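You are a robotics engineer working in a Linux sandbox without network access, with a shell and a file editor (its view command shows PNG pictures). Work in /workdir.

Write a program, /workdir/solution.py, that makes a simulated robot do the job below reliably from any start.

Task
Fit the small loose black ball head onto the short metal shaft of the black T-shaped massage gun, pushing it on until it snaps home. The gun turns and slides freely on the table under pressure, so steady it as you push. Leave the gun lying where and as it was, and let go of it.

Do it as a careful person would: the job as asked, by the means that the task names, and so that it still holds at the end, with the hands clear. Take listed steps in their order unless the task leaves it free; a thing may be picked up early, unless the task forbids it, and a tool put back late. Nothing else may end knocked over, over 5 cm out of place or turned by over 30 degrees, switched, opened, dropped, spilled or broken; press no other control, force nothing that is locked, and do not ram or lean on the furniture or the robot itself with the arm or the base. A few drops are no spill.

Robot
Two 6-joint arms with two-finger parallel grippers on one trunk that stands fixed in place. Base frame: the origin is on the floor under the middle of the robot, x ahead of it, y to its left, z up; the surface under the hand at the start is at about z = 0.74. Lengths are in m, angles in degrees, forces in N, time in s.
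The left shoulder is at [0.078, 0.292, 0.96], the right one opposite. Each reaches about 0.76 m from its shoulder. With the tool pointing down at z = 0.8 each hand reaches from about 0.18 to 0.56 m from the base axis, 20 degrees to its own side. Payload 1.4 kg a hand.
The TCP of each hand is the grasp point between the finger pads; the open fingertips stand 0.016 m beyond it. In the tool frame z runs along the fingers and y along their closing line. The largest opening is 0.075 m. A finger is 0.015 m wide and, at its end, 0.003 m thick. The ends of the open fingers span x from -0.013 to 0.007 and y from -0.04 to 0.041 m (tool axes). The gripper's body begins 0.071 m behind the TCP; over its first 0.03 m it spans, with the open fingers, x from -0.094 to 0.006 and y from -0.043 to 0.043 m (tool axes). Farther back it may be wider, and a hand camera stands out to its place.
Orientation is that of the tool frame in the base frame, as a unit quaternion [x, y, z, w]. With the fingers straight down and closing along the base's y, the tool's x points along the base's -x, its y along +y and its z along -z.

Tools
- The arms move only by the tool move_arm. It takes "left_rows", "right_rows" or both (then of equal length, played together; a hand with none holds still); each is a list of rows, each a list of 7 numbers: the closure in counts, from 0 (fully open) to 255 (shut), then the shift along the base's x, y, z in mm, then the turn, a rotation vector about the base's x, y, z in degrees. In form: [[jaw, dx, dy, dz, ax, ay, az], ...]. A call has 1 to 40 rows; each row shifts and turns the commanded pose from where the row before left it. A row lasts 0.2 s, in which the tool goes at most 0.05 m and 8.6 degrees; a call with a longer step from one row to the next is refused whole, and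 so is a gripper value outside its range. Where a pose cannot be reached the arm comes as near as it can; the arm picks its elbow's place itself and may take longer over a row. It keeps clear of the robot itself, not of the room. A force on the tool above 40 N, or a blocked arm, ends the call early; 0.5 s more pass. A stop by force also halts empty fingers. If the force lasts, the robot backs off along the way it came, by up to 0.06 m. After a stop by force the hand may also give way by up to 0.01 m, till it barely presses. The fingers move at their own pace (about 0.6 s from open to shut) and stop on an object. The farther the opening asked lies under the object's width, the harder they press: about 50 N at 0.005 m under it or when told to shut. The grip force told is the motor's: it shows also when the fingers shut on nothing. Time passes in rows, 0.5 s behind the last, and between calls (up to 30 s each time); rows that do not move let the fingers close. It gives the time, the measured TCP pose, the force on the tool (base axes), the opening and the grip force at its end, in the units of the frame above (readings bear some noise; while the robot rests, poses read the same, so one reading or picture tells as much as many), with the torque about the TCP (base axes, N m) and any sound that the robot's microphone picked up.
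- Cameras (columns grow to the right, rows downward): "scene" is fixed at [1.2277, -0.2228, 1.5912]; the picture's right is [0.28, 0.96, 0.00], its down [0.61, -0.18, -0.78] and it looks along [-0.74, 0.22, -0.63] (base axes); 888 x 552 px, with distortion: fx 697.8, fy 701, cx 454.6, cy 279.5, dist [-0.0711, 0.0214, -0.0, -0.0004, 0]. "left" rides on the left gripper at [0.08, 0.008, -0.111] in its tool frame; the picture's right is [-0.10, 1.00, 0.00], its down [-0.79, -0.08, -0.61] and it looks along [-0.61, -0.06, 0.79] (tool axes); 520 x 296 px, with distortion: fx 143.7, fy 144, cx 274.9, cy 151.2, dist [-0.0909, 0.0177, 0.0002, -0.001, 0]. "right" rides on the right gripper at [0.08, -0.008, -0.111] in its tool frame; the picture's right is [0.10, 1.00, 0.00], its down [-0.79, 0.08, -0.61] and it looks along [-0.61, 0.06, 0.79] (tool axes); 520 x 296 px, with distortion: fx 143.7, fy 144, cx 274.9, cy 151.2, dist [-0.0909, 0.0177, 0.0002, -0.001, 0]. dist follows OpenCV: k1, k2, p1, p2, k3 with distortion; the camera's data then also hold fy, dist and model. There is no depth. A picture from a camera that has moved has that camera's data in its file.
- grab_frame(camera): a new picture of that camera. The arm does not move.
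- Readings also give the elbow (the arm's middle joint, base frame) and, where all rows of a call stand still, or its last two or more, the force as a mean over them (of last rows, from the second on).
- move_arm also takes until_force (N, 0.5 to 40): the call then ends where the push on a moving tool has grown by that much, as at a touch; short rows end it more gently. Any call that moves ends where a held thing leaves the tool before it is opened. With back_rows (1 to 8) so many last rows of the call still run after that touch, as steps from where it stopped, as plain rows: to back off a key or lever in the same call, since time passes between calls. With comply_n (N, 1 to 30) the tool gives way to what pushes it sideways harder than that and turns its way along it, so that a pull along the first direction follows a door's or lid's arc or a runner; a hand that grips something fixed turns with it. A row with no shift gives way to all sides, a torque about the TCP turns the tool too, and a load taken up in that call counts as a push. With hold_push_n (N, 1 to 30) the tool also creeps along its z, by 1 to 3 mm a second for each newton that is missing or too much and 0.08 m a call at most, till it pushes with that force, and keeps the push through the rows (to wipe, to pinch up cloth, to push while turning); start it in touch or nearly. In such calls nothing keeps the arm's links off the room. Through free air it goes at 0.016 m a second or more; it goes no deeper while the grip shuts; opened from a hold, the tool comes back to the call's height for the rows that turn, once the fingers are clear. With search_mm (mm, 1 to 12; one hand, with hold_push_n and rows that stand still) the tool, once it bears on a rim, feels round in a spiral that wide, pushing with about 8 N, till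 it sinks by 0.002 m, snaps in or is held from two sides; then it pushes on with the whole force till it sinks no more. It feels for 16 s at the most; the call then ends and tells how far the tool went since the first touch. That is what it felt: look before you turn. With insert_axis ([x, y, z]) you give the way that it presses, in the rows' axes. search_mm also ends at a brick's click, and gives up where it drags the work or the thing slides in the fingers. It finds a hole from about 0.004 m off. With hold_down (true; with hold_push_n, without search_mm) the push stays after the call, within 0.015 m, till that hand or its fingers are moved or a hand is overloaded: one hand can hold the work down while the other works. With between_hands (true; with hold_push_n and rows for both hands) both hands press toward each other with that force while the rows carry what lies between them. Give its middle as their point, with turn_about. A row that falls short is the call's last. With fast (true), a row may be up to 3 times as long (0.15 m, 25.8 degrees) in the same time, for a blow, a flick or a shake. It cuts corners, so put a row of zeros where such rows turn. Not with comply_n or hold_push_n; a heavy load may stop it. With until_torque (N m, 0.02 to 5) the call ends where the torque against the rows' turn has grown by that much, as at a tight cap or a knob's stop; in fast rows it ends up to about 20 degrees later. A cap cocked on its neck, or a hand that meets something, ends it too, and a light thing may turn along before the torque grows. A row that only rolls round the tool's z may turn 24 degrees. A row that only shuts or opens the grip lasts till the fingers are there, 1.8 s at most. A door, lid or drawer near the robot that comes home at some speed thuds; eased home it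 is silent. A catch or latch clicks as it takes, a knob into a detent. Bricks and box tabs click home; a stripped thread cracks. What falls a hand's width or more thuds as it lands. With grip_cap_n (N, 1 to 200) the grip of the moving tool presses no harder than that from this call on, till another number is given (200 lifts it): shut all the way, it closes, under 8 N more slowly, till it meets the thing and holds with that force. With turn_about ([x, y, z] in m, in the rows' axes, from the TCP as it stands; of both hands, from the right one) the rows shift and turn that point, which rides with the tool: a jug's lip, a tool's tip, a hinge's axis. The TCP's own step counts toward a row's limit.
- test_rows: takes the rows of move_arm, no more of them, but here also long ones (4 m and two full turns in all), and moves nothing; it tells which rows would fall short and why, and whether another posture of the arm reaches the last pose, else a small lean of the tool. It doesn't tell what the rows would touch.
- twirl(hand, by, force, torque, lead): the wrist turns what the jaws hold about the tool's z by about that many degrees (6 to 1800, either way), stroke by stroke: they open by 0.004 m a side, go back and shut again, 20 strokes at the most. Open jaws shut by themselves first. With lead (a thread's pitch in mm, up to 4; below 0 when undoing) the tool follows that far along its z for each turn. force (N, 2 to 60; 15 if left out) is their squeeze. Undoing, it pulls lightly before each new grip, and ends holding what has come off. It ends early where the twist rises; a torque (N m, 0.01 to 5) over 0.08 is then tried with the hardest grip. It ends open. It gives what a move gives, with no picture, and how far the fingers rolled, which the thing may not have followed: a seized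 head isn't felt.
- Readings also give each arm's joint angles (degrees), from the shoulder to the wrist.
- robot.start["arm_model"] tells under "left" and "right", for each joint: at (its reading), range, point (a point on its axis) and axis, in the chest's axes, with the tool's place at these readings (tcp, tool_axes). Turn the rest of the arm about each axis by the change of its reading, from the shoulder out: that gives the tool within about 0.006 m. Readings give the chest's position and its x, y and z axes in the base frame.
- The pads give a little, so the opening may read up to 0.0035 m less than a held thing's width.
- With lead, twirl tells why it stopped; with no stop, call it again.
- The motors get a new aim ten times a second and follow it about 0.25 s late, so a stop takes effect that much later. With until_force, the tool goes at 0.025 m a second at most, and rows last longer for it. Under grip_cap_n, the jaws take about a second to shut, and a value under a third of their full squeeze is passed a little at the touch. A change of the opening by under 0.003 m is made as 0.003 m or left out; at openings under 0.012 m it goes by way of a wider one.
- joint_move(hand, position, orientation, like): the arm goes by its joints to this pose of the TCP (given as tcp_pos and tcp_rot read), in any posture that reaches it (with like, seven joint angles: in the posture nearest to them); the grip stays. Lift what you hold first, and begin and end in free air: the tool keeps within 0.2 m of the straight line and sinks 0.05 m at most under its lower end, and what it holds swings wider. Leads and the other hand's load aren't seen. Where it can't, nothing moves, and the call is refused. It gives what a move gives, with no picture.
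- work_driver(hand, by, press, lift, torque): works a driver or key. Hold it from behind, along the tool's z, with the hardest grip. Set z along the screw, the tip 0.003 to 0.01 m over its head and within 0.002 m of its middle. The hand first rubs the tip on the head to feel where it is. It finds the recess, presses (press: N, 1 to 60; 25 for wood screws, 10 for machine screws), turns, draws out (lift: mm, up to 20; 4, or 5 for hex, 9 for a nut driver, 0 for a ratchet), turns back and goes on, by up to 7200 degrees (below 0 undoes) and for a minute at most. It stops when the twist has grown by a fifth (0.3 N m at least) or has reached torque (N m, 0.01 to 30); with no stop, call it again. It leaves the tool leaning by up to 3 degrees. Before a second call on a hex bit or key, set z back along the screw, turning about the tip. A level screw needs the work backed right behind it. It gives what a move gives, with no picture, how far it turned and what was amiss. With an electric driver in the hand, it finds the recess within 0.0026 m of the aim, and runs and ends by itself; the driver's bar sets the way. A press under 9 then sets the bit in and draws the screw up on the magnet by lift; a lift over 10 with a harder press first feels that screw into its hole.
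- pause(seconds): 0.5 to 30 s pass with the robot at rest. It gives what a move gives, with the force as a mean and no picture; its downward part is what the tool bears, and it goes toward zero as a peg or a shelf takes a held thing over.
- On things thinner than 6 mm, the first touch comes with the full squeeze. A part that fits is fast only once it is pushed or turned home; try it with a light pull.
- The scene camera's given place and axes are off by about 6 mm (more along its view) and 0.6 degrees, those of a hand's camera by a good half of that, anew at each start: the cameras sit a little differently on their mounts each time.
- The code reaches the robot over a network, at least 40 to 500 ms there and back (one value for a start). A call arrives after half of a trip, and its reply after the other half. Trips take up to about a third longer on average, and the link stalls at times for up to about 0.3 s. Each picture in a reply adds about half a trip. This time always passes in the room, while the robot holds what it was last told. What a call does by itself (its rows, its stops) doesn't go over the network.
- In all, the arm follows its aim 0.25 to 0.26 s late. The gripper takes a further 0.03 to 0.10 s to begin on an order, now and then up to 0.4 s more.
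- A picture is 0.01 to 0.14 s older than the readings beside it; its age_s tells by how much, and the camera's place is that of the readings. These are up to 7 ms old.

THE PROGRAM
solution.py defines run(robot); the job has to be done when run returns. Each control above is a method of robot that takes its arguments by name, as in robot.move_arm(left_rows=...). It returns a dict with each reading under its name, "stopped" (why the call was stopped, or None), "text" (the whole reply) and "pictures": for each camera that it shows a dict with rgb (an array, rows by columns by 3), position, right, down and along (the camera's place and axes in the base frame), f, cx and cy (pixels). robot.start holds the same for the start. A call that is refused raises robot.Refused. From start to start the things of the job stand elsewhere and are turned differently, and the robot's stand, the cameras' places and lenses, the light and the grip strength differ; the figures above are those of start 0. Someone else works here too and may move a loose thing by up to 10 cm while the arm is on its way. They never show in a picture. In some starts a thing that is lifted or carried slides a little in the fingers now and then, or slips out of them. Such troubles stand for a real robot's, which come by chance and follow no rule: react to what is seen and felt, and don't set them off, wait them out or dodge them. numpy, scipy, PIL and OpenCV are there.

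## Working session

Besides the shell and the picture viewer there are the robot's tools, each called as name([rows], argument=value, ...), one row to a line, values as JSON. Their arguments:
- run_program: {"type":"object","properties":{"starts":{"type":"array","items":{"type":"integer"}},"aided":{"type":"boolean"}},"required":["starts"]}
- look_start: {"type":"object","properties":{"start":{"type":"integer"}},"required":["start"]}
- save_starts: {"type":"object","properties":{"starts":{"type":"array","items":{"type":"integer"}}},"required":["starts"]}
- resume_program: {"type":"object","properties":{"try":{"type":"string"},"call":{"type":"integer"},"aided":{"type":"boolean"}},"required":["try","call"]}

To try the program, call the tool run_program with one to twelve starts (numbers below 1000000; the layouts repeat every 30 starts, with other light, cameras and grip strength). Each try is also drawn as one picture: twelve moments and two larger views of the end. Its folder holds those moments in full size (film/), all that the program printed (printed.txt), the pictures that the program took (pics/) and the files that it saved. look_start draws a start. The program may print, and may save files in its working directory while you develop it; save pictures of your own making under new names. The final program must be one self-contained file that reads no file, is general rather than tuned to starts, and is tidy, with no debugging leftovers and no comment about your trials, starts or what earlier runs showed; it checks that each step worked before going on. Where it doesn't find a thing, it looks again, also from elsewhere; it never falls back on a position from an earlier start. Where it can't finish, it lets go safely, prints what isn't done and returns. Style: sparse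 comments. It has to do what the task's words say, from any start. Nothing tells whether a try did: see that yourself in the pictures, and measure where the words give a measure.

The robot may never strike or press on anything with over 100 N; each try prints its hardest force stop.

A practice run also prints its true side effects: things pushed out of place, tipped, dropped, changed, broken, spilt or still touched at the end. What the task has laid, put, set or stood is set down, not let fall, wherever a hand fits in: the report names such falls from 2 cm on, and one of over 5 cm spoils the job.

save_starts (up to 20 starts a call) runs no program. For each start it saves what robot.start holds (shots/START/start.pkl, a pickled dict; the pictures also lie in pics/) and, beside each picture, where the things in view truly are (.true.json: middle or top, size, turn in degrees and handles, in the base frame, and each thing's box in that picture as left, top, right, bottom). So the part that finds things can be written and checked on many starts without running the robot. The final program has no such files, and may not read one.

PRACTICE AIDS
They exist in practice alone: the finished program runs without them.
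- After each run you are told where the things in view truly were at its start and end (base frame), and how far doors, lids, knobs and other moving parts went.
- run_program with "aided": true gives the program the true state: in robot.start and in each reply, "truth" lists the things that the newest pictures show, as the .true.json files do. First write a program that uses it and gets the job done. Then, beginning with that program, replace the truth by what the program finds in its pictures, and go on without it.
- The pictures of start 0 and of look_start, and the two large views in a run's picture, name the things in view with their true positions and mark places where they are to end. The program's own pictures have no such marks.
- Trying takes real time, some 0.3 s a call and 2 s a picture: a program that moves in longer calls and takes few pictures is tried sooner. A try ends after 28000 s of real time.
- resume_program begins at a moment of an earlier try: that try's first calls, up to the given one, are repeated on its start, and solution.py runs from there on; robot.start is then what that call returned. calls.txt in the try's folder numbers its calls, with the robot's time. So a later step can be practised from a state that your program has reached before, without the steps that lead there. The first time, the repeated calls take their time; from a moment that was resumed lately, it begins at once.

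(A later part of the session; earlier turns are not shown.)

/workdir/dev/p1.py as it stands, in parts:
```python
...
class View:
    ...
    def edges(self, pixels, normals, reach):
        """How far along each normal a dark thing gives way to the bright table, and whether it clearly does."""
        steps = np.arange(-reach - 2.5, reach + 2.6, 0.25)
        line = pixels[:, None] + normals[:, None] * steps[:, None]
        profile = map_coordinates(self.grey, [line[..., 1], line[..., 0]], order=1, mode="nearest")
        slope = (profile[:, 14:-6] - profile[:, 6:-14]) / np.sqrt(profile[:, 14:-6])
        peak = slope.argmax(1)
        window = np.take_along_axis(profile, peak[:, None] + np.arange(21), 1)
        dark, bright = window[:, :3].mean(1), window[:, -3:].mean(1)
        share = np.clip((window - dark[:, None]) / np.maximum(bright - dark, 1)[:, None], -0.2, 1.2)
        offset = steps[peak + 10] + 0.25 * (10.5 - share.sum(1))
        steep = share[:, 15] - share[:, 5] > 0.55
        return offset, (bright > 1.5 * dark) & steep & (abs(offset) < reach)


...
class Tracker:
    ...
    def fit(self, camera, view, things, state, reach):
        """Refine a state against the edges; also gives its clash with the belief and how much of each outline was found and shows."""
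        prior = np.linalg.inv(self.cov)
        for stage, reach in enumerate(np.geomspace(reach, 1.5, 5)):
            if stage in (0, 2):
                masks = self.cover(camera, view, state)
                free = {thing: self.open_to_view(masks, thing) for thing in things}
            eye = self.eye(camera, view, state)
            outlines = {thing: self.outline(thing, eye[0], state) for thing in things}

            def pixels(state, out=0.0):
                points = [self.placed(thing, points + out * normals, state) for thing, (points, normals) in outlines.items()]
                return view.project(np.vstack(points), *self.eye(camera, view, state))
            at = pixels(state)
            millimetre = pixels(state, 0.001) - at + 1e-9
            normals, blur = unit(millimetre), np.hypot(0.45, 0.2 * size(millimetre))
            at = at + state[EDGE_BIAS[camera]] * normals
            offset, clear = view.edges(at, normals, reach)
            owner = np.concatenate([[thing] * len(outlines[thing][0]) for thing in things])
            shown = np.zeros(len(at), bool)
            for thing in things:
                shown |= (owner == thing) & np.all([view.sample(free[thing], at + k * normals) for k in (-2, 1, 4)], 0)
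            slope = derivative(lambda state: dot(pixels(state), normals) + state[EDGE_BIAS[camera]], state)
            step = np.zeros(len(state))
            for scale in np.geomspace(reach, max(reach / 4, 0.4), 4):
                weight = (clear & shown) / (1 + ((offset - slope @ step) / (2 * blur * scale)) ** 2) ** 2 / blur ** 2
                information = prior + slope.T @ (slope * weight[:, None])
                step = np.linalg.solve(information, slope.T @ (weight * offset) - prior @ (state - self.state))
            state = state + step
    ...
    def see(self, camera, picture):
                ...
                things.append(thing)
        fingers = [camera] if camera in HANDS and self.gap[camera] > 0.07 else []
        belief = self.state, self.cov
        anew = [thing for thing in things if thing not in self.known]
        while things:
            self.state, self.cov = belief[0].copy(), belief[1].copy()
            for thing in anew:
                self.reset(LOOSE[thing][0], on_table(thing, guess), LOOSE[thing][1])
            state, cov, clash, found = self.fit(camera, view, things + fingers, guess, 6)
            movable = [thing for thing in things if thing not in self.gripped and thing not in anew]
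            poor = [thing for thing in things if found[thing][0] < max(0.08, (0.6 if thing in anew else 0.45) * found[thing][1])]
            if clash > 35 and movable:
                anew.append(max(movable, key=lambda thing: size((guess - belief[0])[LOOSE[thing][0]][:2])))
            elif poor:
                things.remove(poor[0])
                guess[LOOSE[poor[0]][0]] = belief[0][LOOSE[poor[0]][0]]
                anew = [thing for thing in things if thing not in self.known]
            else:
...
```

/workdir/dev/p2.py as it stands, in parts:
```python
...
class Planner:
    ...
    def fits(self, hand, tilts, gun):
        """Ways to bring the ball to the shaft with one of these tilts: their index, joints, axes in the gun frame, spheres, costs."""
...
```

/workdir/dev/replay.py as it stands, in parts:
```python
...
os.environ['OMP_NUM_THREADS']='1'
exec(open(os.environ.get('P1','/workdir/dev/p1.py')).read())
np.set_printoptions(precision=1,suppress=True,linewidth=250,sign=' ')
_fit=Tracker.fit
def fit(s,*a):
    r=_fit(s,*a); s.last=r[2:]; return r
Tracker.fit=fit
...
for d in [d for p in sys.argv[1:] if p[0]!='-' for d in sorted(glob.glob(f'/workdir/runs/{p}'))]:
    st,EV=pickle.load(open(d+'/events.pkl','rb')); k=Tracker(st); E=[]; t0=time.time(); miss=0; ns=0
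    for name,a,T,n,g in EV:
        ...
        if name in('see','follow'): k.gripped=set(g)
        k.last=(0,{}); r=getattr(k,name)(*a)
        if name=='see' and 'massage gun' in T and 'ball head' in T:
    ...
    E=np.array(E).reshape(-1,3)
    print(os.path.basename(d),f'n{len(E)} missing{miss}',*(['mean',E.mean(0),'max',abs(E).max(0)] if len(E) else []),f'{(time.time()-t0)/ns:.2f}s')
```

View /workdir/dev/v.png

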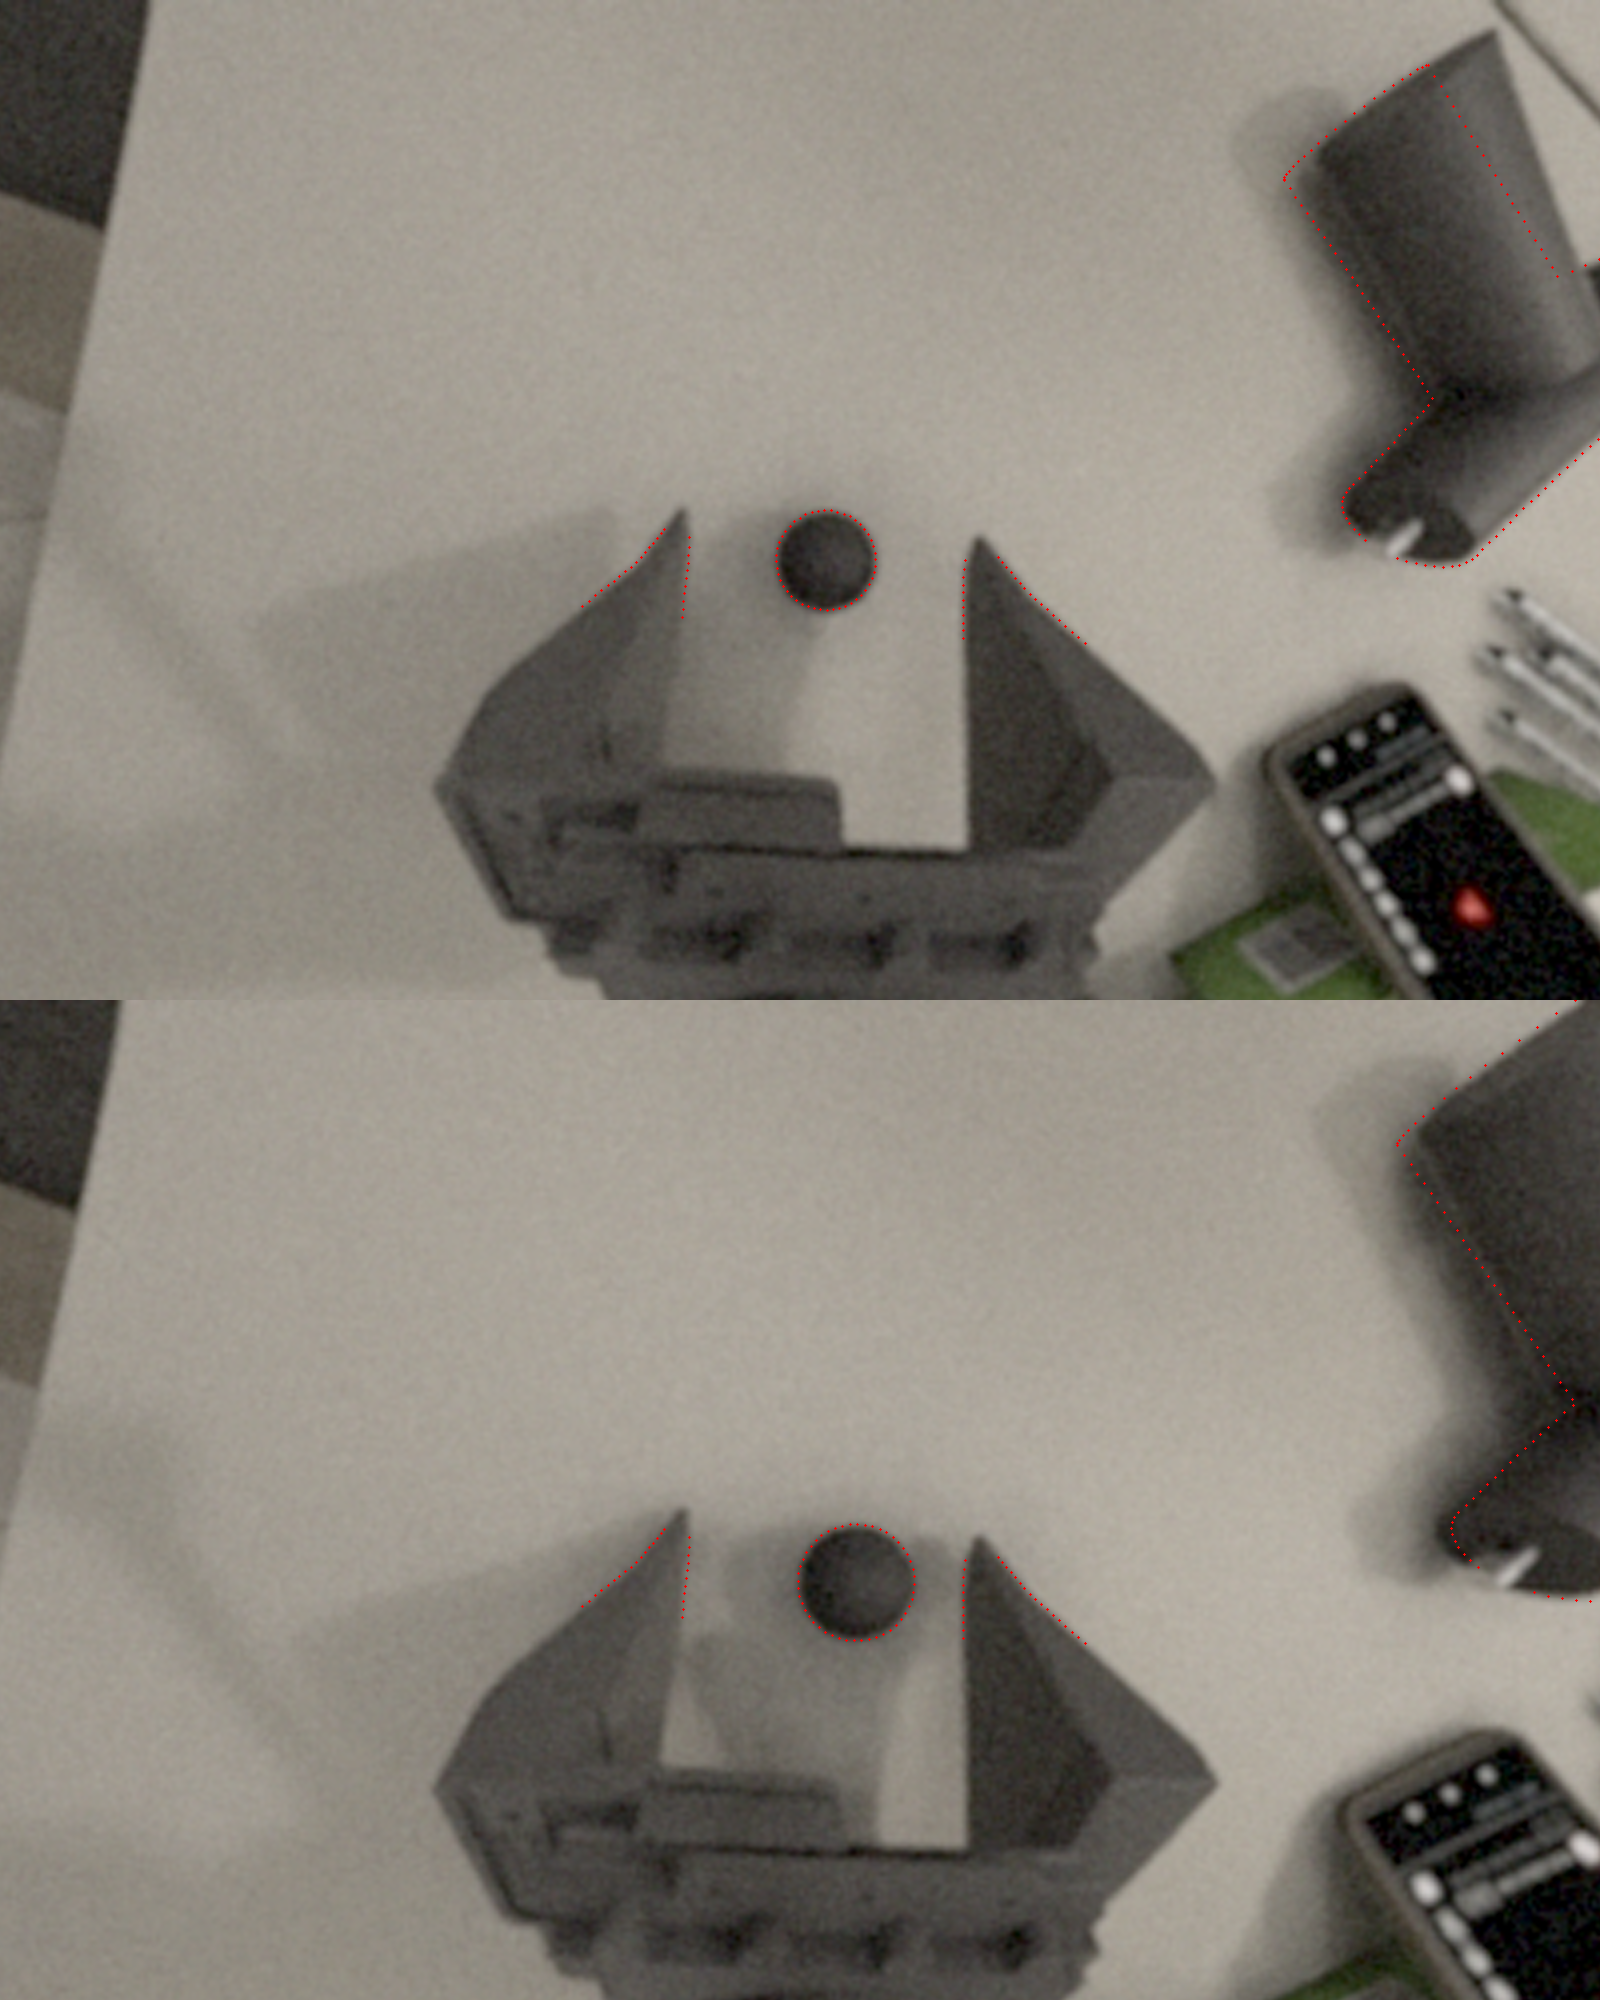

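```bash
cd /workdir; python3 - <<'E'
s=open('dev/p1.py').read()
s=s.replace('''        steps = np.arange(-reach - 2.5, reach + 2.6, 0.25)
''','''        steps = np.arange(-reach.max() - 2.5, reach.max() + 2.6, 0.25)
''')
s=s.replace('''        peak = slope.argmax(1)
''','''        peak = (slope * (abs(steps[10:-10]) <= reach[:, None])).argmax(1)
''')
s=s.replace('''            offset, clear = view.edges(at, normals, reach)
            owner = np.concatenate([[thing] * len(outlines[thing][0]) for thing in things])
''','''            owner = np.concatenate([[thing] * len(outlines[thing][0]) for thing in things])
            offset, clear = view.edges(at, normals, np.where(owner == "gun", reach, min(reach, 6)))
''')
s=s.replace('''        for stage, reach in enumerate(np.geomspace(reach, 1.5, 5)):
            if stage in (0, 2):
''','''        for stage, reach in enumerate(np.geomspace(reach, 1.5, 5 + int(reach / 7))):
            if stage in (0, 2, 4):
''')
s=s.replace('''            state, cov, clash, found = self.fit(camera, view, things + fingers, guess, 6)
''','''            fits = [self.fit(camera, view, things + fingers, guess, 6)]
            if "gun" in things and fits[0][3]["gun"][0] < 0.85 * fits[0][3]["gun"][1]:
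                fits.append(self.fit(camera, view, things + fingers, guess, 18))
            state, cov, clash, found = max(fits, key=lambda fit: sum(good for good, _ in fit[3].values()) - 0.003 * fit[2])
''')
open('dev/p1b.py','w').write(s)
s=open('dev/replay.py').read()
s=s.replace("r=_fit(s,*a); s.last=r[2:]; return r","r=_fit(s,*a); s.fits=getattr(s,'fits',[])+[r]; return r")
s=s.replace("k.last=(0,{}); r=getattr(k,name)(*a)","k.fits=[]; r=getattr(k,name)(*a); k.last=([f[2:] for f in k.fits if f[0] is k.state]+[(0,{})])[0]\n        if name=='see' and 'gun' in k.last[1]: Q.append((k.last[1]['gun'][0]/k.last[1]['gun'][1],k.last[0]))")
s=s.replace("miss=0; ns=0","miss=0; ns=0; Q=[]").replace("f'{(time.time()-t0)/ns:.2f}s')","f'{(time.time()-t0)/ns:.2f}s gun{len(Q)}/{ns} share{np.mean(Q,0)[0]:.2f} clash{np.mean(Q,0)[1]:.1f}')")
open('dev/replay.py','w').write(s)
E
(python3 dev/replay.py '03[014]*' > /tmp/a.txt &  P1=dev/p1b.py python3 dev/replay.py '03[014]*' > /tmp/b.txt; wait); cat /tmp/a.txt; echo; cat /tmp/b.txt
```

```text
030_start15 n7 missing4 mean [ 0.6 -0.4 -0.2] max [ 1.1  0.8  1.7] 0.18s gun39/43 share0.84 clash2.3
031_start0 n7 missing0 mean [ 2.1  0.2  1.2] max [ 4.1  1.3  2.1] 0.18s gun34/38 share0.83 clash4.3
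031_start1 n5 missing0 mean [ 0.4 -0.3  1.2] max [ 0.4  0.5  1.9] 0.20s gun36/36 share0.80 clash1.6
031_start18 n19 missing0 mean [-1.5 -0.7  0.6] max [ 4.6  1.9  1.9] 0.15s gun70/74 share0.84 clash5.9
031_start22 n0 missing0 0.40s gun8/10 share0.82 clash10.6
031_start26 n5 missing0 mean [ 1.5 -0.8 -0.5] max [ 2.2  3.1  1.7] 0.17s gun33/39 share0.73 clash5.0
031_start4 n15 missing0 mean [ 1.2 -8.2 -2.7] max [  5.1  22.1   8.5] 0.15s gun56/62 share0.78 clash4.6
031_start7 n0 missing0 0.42s gun8/9 share0.93 clash1.9
031_start8 n0 missing0 0.24s gun35/37 share0.79 clash4.0
034_start0 n0 missing0 0.26s gun16/18 share0.80 clash4.1
034_start15 n0 missing11 0.30s gun11/22 share0.87 clash2.8
034_start8 n5 missing0 mean [ 0.7  0.7  1.4] max [ 4.   2.5  3. ] 0.17s gun33/47 share0.81 clash7.6

030_start15 n7 missing4 mean [ 0.6 -0.4 -0.1] max [ 1.1  0.8  1.7] 0.21s gun39/43 share0.84 clash2.2
031_start0 n7 missing0 mean [ 1.2 -0.2  1.3] max [ 1.7  1.2  2.9] 0.21s gun37/38 share0.83 clash4.0
031_start1 n5 missing0 mean [ 0.3 -0.3  0.7] max [ 0.4  0.5  1.5] 0.23s gun36/36 share0.80 clash2.2
031_start18 n19 missing0 mean [-1.5 -0.7  0.6] max [ 4.5  1.9  1.9] 0.20s gun70/74 share0.84 clash5.9
031_start22 n0 missing0 0.47s gun8/10 share0.82 clash10.8
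031_start26 n5 missing0 mean [ 1.4 -0.7 -0.5] max [ 2.1  3.1  1.8] 0.22s gun34/39 share0.73 clash5.2
031_start4 n15 missing1 mean [  1.9 -18.9  -1.6] max [  5.4  21.6   8.4] 0.20s gun57/62 share0.77 clash3.8
031_start7 n0 missing0 0.48s gun8/9 share0.93 clash1.9
031_start8 n0 missing0 0.27s gun35/37 share0.79 clash4.1
034_start0 n0 missing0 0.27s gun17/18 share0.79 clash3.8
034_start15 n0 missing6 0.33s gun16/22 share0.84 clash2.4
034_start8 n5 missing0 mean [ 1.2  0.6  0.9] max [ 4.   2.8  2.2] 0.21s gun36/47 share0.82 clash7.0
```

```bash
cd /workdir; cp dev/p1b.py dev/p1.py; python3 dev/t7.py 034_start8 right 17 8 17; python3 dev/replay.py -v '031_start4' | tail -42 | cut -c1-150
```

```text
0 r err [ 1.8 -2.7  4.5] [-6.2  1.4  1.3] sd [ 3.9  4.3  4.7] mount [-2.1 -7.9 -4.5] bias -0.40 ball [-156.2   20.6  211.6] gun rp [ 1.2 -0. ] db [-0.7  3.4 -0. ]
2 r err [ 0.1 -0.3 -8.6] [-4.   2.1  1.7] sd [ 3.2  3.3  1.3] mount [-2.1 -7.9 -4.8] bias -0.44 ball [-23.8   4.5  53.4] gun rp [ 1.1 -0.1] db [-0.3  3.8 -0.1]
4 r err [  0.7  -2.2 -11.4] [-4.3  2.5  1.1] sd [ 3.2  3.3  1.1] mount [-2.1 -7.9 -4.9] bias -0.45 ball [-20.8   1.9  43. ] gun rp [ 1.1 -0.2] db [-0.6  4.5 -0.1]
8 r err [  0.7  -2.9 -11. ] [-4.1  2.5  1. ] sd [ 3.2  3.3  1. ] mount [-2.1 -7.9 -4.9] bias -0.44 ball [-11.8   0.4  22.8] gun rp [ 1.  -0.2] db [-0.6  4.6 -0.1]
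17 r err [-0.2 -2.3 -7.4] [-3.5  2.7  1.2] sd [ 3.2  3.3  1. ] mount [-2.1 -7.9 -5. ] bias -0.44 ball [-4.2  6.3  2.4] gun rp [ 1.  -0.3] db [-0.3  4.5 -0.2]
 44 left  sh c0 g78/86 true[46.5 11.8 -6. ] err[  4.8 -20.4   2.3] dg[ 5.6 -4.  -0.2]0.1
 45 right ss c14 g22/34 b25/25 true[46.5 11.8 -6. ] err[  3.5 -21.6  -4.5] dg[ 5.5 -4.2 -0.1]0.1
 46 scene sh c0 g29/44 true[46.5 11.8 -6. ] err[  3.5 -21.6  -4.5] dg[ 5.5 -4.2 -0.1]0.1
 52 left  sh c0 g75/86 true[31.7 12.5 -5. ] err[  4.5 -21.3  -2.5] dg[ 5.5 -4.2 -0.2]0.1
 53 right ss c2 g24/33 b29/29 true[31.7 12.5 -5. ] err[  3.  -21.6  -5.4] dg[ 5.3 -4.3 -0.1]0.1
 54 scene sh c0 g22/40 true[31.7 12.5 -5. ] err[  3.  -21.6  -5.3] dg[ 5.3 -4.3 -0.2]0.1
 63 left  sh c0 g73/85 true[26.6  9.7 -3. ] err[  2.3 -19.6  -4.4] dg[ 5.3 -4.3 -0.2]0.1
 64 right ss c4 g25/33 b27/29 true[26.6  9.7 -3. ] err[  1.3 -19.1  -7.1] dg[ 5.1 -4.2 -0.2]0.1
 65 scene sh c0 g21/38 true[26.6  9.7 -3. ] err[  1.3 -19.1  -7.1] dg[ 5.1 -4.3 -0.2]0.0
 70 left  sh c0 g73/83 true[25.7 10.2 -2. ] err[ -0.9 -16.   -6.6] dg[ 5.1 -4.3 -0.3]0.1
 71 right ss c4 g19/26 b25/27 true[25.7 10.2 -2. ] err[  2.8 -15.4  -8.4] dg[ 5.5 -3.8 -0.1]-0.0
 75 left  sh c5 g76/86 true[32.2  7.5 -6. ] err[  5.9 -17.9  -8.2] dg[ 6.1 -3.2 -0.3]0.3
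 76 right ss c11 g16/31 b29/29 true[32.2  7.5 -6. ] err[  5.4 -14.   -4. ] dg[ 5.3 -2.  -0.8]0.3
 86 left  sh c12 g77/86 true[26.6  9.7 -2. ] err[  3.6 -11.7  -2.3] dg[ 4.9 -2.3 -0.7]0.3
 87 right ss c9 g15/33 b25/27 true[26.6  9.7 -2. ] err[  0.7 -14.1  -1.5] dg[ 4.5 -2.8 -1.1]0.3
 88 scene hh c0  true[26.6  9.7 -2. ] err[  0.7 -14.1  -1.5] dg[ 4.5 -2.8 -1.1]0.3
 93 left  sh c2 g77/85 true[ 23.5  10.4  11. ] err[ -2.  -10.    3.1] dg[ 3.7 -3.9 -1. ]0.2
 94 right sh c6 g28/44 true[ 23.5  10.4  11. ] err[  3.3 -18.4   1.7] dg[ 5.7 -4.9 -0.9]0.4
 96 left  sh c4 g80/86 true[41.  10.4 -6. ] err[  8.  -21.    1.6] dg[ 6.7 -4.1 -1.1]0.4
 97 right ss c1 g21/34 b29/29 true[41.  10.4 -6. ] err[  4.8 -21.3   2.5] dg[ 6.  -4.4 -1.3]0.4
106 left  sh c11 g76/86 true[ 27.6  11.4   0. ] err[  3.4 -19.1   2.1] dg[ 5.7 -4.6 -1.2]0.4
107 right ss c2 g20/34 b23/27 true[ 26.8  11.9   0. ] err[  3.5 -20.    1. ] dg[ 6.7 -4.7 -1.1]0.3
108 scene sh c0 g22/38 true[ 26.8  11.9   0. ] err[  3.3 -20.    1. ] dg[ 6.2 -5.1 -1. ]0.2
117 left  sh c0 g73/85 true[ 21.8  17.3   1. ] err[  4.3 -20.    1.4] dg[ 6.2 -5.1 -1. ]0.2
118 right ss c3 g23/41 b17/17 true[ 21.8  17.3   1. ] err[ -0.2 -20.4   0. ] dg[ 5.7 -5.4 -1. ]0.2
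119 scene sh c0 g22/38 true[ 21.8  17.3   1. ] err[ -0.2 -20.4   0. ] dg[ 5.6 -5.5 -1. ]0.2
128 left  sh c0 g74/84 true[ 25.9  12.5   1. ] err[ -1.4 -17.4   1.3] dg[ 5.6 -5.5 -1. ]0.2
129 right ss c15 g20/38 b19/21 true[ 25.9  12.5   1. ] err[ -2.2 -16.5  -1.7] dg[ 5.4 -5.3 -0.8]0.2
130 scene sh c0 g23/38 true[ 25.9  12.5   1. ] err[ -2.2 -16.5  -1.7] dg[ 5.3 -5.4 -0.9]0.1
137 left  sh c1 g74/86 true[26.9 14.2 -1. ] err[  0.8 -15.6   3.7] dg[ 5.3 -6.3 -0.9]0.2
138 right ss c4 g20/34 b25/25 true[26.9 14.2 -1. ] err[ -0.2 -21.6  -0. ] dg[ 5.8 -7.1 -0.7]0.2
139 scene sh c1 g20/40 true[26.9 14.2 -1. ] err[ -0.1 -21.5  -0. ] dg[ 5.8 -6.9 -0.7]0.2
142 left  sm c1 g76/85 true[28.1 -0.1  4. ] err[ -2.9 -17.2   0.3] dg[ 4.8 -6.4 -0.7]-0.3
143 right hs c0 b21/25 true[28.1 -0.1  4. ] err[ -2.9 -17.6   0.7] dg[ 4.8 -6.4 -0.7]-0.3
147 left  sh c2 g78/86 true[ 29.5   0.2   2. ] err[  2.  -20.9  -0.2] dg[ 6.2 -5.5 -1. ]-0.2
148 right hs c0 b23/29 true[ 29.5   0.2   2. ] err[  1.5 -21.3  -0. ] dg[ 6.2 -5.5 -1. ]-0.2
152 left  ss c7 g78/86 b33/35 true[28.1 -0.1  1. ] err[ 0.5 -0.1  1.2] dg[ 4.3 -3.5 -0.9]-0.5
153 right ss c5 g40/59 b46/60 true[ 28.6   0.7   1. ] err[ -7.4 -17.5  -5.4] dg[ 4.4 -3.1 -1.3]-0.7
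156 left  ss c14 g92/99 b88/90 l93/100 true[ 27.8   0.5   1. ] err[ 2.1  0.2 -3.9] dg[ 5.1 -2.1 -2.7]-1.7
157 right ss c6 g48/68 b52/52 true[ 27.8   0.5   1. ] err[ -2.  -14.   -3.5] dg[ 4.9 -2.1 -3. ]-1.8
158 scene ss c2 g20/43 b75/75 true[ 27.8   0.5   1. ] err[ 6.2 -2.6 -3.7] dg[ 4.7 -2.6 -2.8]-1.5
031_start4 n15 missing1 mean [  1.9 -18.9  -1.6] max [  5.4  21.6   8.4] 0.22s gun57/62 share0.77 clash3.8
```

```bash
cd /workdir; python3 dev/t7.py 031_start4 right 46 24 45| cut -c1-200; grep -n "^#\|^L" runs/031_start4/log.txt | head -40 | cut -c1-120
```

```text
0 r err [ 1.7  0.   4.8] [-1.8 -1.   3.4] sd [ 3.9  3.6  2.8] mount [ 2.6  4.3  1.4] bias -0.09 ball [-96.7 -42.4 191.6] gun rp [ 1.1  0.1] db [ 5.5 -6.2 -0. ]
2 r err [ 2.8 -6.2  0.6] [-2.9 -1.8  3. ] sd [ 3.4  3.2  0.7] mount [ 2.6  4.3  1.1] bias -0.12 ball [ 35.6  11.2  48.1] gun rp [ 1.2 -0. ] db [ 4.6 -3.1 -0.1]
4 r err [ 3.8 -7.4  0.3] [-3.  -1.9  2.8] sd [ 3.3  3.2  0.6] mount [ 2.6  4.3  1.1] bias -0.11 ball [ 38.9   6.1  48.3] gun rp [ 1.3 -0.1] db [ 4.6 -2.7 -0.1]
7 r err [ 4.  -7.4  0.4] [-2.9 -2.   2.8] sd [ 3.3  3.2  0.5] mount [ 2.6  4.3  1.1] bias -0.10 ball [20.1 -0.8 27.8] gun rp [ 1.3 -0.1] db [ 4.6 -2.7 -0.1]
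16 r err [ 4.2 -8.1 -0.1] [-2.8 -2.   2.6] sd [ 3.3  3.2  0.4] mount [ 2.6  4.3  1.1] bias -0.10 ball [ 0.8  1.3  5. ] gun rp [ 1.3 -0.1] db [ 4.6 -2.5 -0.1]
18 r err [ 4.  -8.3 -0. ] [-2.8 -2.   2.6] sd [ 3.3  3.2  0.4] mount [ 2.5  4.3  1.2] bias -0.09 ball [-0.9  0.   5.9] gun rp [ 1.3 -0.1] db [ 4.6 -2.6 -0.1]
21 r err [ 4.2 -7.1 -0.3] [-2.8 -2.   2.8] sd [ 3.4  3.2  0.9] mount [ 2.5  4.3  1.1] bias -0.10 ball [-1.4 -0.   6.2] gun rp [ 1.3 -0.1] db [ 5.3 -2.   0.1]
23 l err [ 4.3 -7.  -0.3] [-2.8 -2.   2.8] sd [ 3.4  3.2  0.9] mount [ 2.5  4.3  1.1] bias -0.10 ball [-1.4 -0.   6.3] gun rp [ 1.1 -0. ] db [ 5.5 -2.1  0.1]
25 s err [ 3.9 -7.2  0.2] [-2.9 -2.   2.7] sd [ 3.3  3.2  0.7] mount [ 2.5  4.3  1.1] bias -0.09 ball [-1.1 -0.   5.8] gun rp [ 1.1 -0. ] db [ 4.6 -2.5  0.8]
26 l err [ 3.9 -7.2  0.2] [-2.9 -2.   2.7] sd [ 3.3  3.2  0.7] mount [ 2.5  4.3  1.2] bias -0.09 ball [-1.1 -0.   5.8] gun rp [ 1.1 -0. ] db [ 4.7 -2.5  0.8]
27 r err [ 2.9 -6.9 -0.1] [-2.9 -2.1  2.8] sd [ 3.1  2.9  0.7] mount [ 2.6  4.3  1.1] bias -0.11 ball [-0.9 -0.   5.6] gun rp [ 1.3 -0.1] db [ 3.7 -1.9  0.8]
29 l err [ 2.7 -7.1 -0.2] [-2.9 -2.1  2.9] sd [ 3.1  2.8  0.7] mount [ 2.6  4.3  1.1] bias -0.11 ball [-0.7  0.   5.4] gun rp [ 1.3 -0.1] db [ 3.3 -2.2  0.7]
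31 l err [ 2.6 -7.5 -0.1] [-2.9 -2.1  3. ] sd [ 3.1  2.8  0.7] mount [ 2.6  4.3  1.1] bias -0.11 ball [-0.7 -0.   5.3] gun rp [ 1.2 -0.1] db [ 3.1 -2.6  0.9]
34 l err [ 2.5 -7.6 -0.1] [-2.9 -2.1  3. ] sd [ 3.1  2.8  0.7] mount [ 2.6  4.3  1.1] bias -0.11 ball [-0.7 -0.   5.3] gun rp [ 1.2 -0.1] db [ 3.2 -2.4  0.1]
36 l err [ 2.5 -7.6 -0.1] [-2.9 -2.1  3. ] sd [ 3.1  2.8  0.7] mount [ 2.6  4.3  1.1] bias -0.11 ball [-0.7 -0.   5.3] gun rp [ 1.2  0.2] db [ 3.2 -2.3  0.2]
38 l err [ 0.8 -2.4 -0. ] [-2.3 -1.7  2.4] sd [ 4.8  4.8  4.8] mount [ 2.6  4.3  1.1] bias -0.11 ball [-0.7 -0.   5.3] gun rp [ 1.2  0.3] db [-2.3  3.3  3.5]
39 r err [-8.6  6.4 -1.5] [-4.1 -3.9 -4.1] sd [ 2.8  2.8  1.8] mount [ 2.5  4.3  1.1] bias -0.11 ball [-0.5  0.   5.7] gun rp [ 1.1  0.1] db [-10.9  11.9   1.9]
40 s err [-8.7  6.2 -1.3] [-4.2 -3.9 -4.1] sd [ 2.8  2.8  1.7] mount [ 2.5  4.3  1.1] bias -0.11 ball [-0.5  0.   5.6] gun rp [ 1.2  0.1] db [-11.1  11.6   2.1]
42 r err [-8.5  6.  -1.3] [-4.1 -3.9 -4.1] sd [ 2.9  2.9  2. ] mount [ 2.5  4.3  1.1] bias -0.11 ball [-0.8  0.   5.9] gun rp [ 1.2  0.1] db [-9.4 11.4  2.2]
44 l err [-8.4  5.9 -1.3] [-4.1 -3.9 -4.1] sd [ 3.   3.   2.1] mount [ 2.5  4.3  1.1] bias -0.11 ball [-0.8  0.   5.9] gun rp [ 1.2  0.1] db [-8.9 10.9  1.8]
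45 r err [-8.1  6.8 -8.3] [-3.1 -5.  -3.3] sd [ 2.9  2.9  1.1] mount [ 2.5  4.3  1.1] bias -0.11 ball [-0.8  0.1  5.9] gun rp [ 1.2  0. ] db [-8.5 12.3 -4.9]
46 s err [-8.1  6.8 -8.4] [-3.1 -5.  -3.3] sd [ 2.9  2.9  1. ] mount [ 2.5  4.3  1.1] bias -0.11 ball [-0.8  0.1  5.9] gun rp [ 1.2  0.1] db [-8.5 12.3 -4.9]
1:L   0 scene ss c1 g81/100 b100/100 ['gun', 'ball'] est[ 88.4 144.   -9. ] true[ 86.9 145.   -6. ] tilt0/1 dg[13.9 -5.5
2:L   0 left  ss c8 g90/99 b100/100 l100/100 ['gun', 'ball'] est[ 88.2 144.5  -8.5] true[ 86.9 145.   -6. ] tilt0/1 dg[ 
3:L   0 right ss c4 g52/57 b100/100 r70/70 ['ball'] est[ 88.5 144.4  -8.7] true[ 86.9 145.   -6. ] tilt0/1 dg[ 6.3 -5.6 
4:# fetch_ball
5:# plan 2.10 carrier right hold [-94.5  -0.8] 2/-15/-8 fit 12/45/0 pick 210/45/0 ap39  0.5s
6:# close_in right ball [-1.  0.  6.] [ 2.   0.6  2. ]
8:L   2 right ss c5 g82/86 b100/100 r45/84 ['ball'] est[ 88.4 144.3  -9.4] true[ 86.9 145.   -6. ] tilt0/1 dg[ 5.6 -2.7 
10:L   4 right ss c12 g92/97 b100/100 r45/100  est[ 88.2 144.4  -9.8] true[ 86.9 145.   -6. ] tilt0/1 dg[ 5.4 -2.3  0.3]
13:L   7 right ss c1 g58/82 b100/100 r55/84  est[ 88.2 144.5 -10.1] true[ 86.9 145.   -6. ] tilt0/1 dg[ 5.4 -2.3  0.4]0.
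22:L  16 right ss c3 g51/65 b100/100 r71/88  est[ 88.2 144.5 -10.2] true[ 86.9 145.   -6. ] tilt0/1 dg[ 5.2 -2.1  0.5]0.
24:L  18 right ss c0 g48/63 b100/100 r73/93 ['gun'] est[ 88.2 144.5 -10.1] true[ 86.9 145.   -6. ] tilt0/1 dg[ 5.3 -2.1 
27:L  21 right ss c1 g95/100 b38/46  est[  93.4  144.3   41.1] true[  93.   143.6   45. ] tilt2/1 dg[ 5.2 -2.2  0.5]0.2 
28:# hold_gun
29:# plan 2.22 carrier right hold [-94.   0.] 0/-10/0 fit 360/45/1 pick 210/45/1 ap27  0.0s
30:# close_in left gun [ 0.  0.  6.] [ 2.5  1.5  2.5]
32:L  23 left  sh c1 g89/100 b0/0 l100/100 ['gun'] est[  74.4  226.8   40.7] true[  78.5  222.3   45. ] tilt2/1 dg[ 0.5 
34:# locate gun
35:L  25 scene ms c2 b31/31  est[  75.3  226.7   41.4] true[  78.5  222.3   45. ] tilt2/1 dg[ 0.5 -1.2 -0. ]-0.0 db[ 4.8
36:L  26 left  sh c0 g86/100 b0/0 l100/100  est[  75.4  226.6   41.4] true[  78.5  222.3   45. ] tilt2/1 dg[ 0.5 -1.2 -0
37:L  27 right ss c2 g92/100 b38/46  est[  78.   224.7   40.5] true[  78.5  222.3   45. ] tilt2/1 dg[ 4.  -0.8  0.3]-0.3
38:# plan 2.10 carrier right hold [-95.   -0.8] 3/-20/-8 fit 30/45/1 pick 210/45/1 ap44  0.0s
39:# close_in left gun [ 0.  0.  6.] [ 2.5  1.5  2.5]
41:L  29 left  sm c8 g92/100 b8/38 l100/100  est[  78.6  224.1   40.1] true[  78.5  222.3   45. ] tilt2/1 dg[ 3.4 -1.4  
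43:L  31 left  sh c3 g86/100 b0/0 l88/100  est[  78.6  224.3   40.5] true[  78.5  222.3   45. ] tilt2/1 dg[ 3.1 -1.4  0.
46:L  34 left  sh c1 g83/99 b0/0 l80/100  est[  78.3  224.3   40.7] true[  78.5  222.3   46. ] tilt2/1 dg[ 3.  -1.5  0.3
48:L  36 left  sh c1 g77/86 b0/0  est[  77.8  224.3   41.4] true[  78.5  222.3   46. ] tilt2/1 dg[ 3.  -1.5 -0.2]-0.1 db
49:# fit_ball
51:L  38 left  sh c0 g77/86 b0/0  est[ 54.2   4.4  47.8] true[ 52.6  10.4  44. ] tilt6/1 dg[ 3.  -1.5 -0.2]-0.1 db[-2.1 
52:L  39 right ss c7 g31/60 b10/21  est[51.6 -0.4 52.4] true[ 52.6  10.4  44. ] tilt6/1 dg[ 3.1 -2.9 -0.4]0.1 db[-2.4  7
53:L  40 scene sh c0 g30/45 b0/12  est[51.6 -0.4 52.4] true[ 52.6  10.4  44. ] tilt6/1 dg[ 3.  -3.  -0.4]0.0 db[-2.4  7.
54:# bring_ball [ 20.   0.  22.] [ 5.  5.  5.] ['right']
56:L  42 right ms c1 g14/36 b21/33  est[47.9 -4.  23.4] true[ 49.2   6.6  16. ] tilt4/1 dg[ 3.1 -2.9 -0.4]0.0 db[-1.6  7
57:# bring_ball [ 16.   0.   2.] [ 3.  3.  3.] ('left', 'right', 'scene')
59:L  44 left  sh c0 g78/86 b0/0  est[ 45.1   1.3   0.8] true[46.5 11.8 -6. ] tilt3/1 dg[ 3.1 -3.  -0.4]0.0 db[-1.1  6.7
60:L  45 right ss c2 g17/33 b25/25  est[44.3  1.2 -0. ] true[46.5 11.8 -6. ] tilt3/1 dg[ 2.9 -3.  -0.4]0.0 db[-0.6  7.2 
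61:L  46 scene sh c0 g31/44 b0/17  est[44.3  1.2 -0. ] true[46.5 11.8 -6. ] tilt3/1 dg[ 2.9 -3.  -0.4]-0.0 db[-0.6  7.2 
62:# bring_ball [ 4.  0.  0.] [ 2.   0.9  0.9] ('left', 'right', 'scene')
68:L  52 left  sh c3 g75/86 b4/21  est[ 36.3   1.1   3.3] true[31.7 12.5 -5. ] tilt4/1 dg[ 3.5 -2.5 -0.4]-0.0 db[-6.3  4
69:L  53 right ss c8 g17/32 b23/23  est[39.8  0.7 -2.4] true[31.7 12.5 -5. ] tilt4/1 dg[ 4.  -2.2 -0.4]-0.0 db[-9.   3.6
70:L  54 scene sh c0 g23/42 b0/2  est[39.8  0.8 -2.4] true[31.7 12.5 -5. ] tilt4/1 dg[ 4.  -2.3 -0.4]-0.1 db[-9.   3.6  
```

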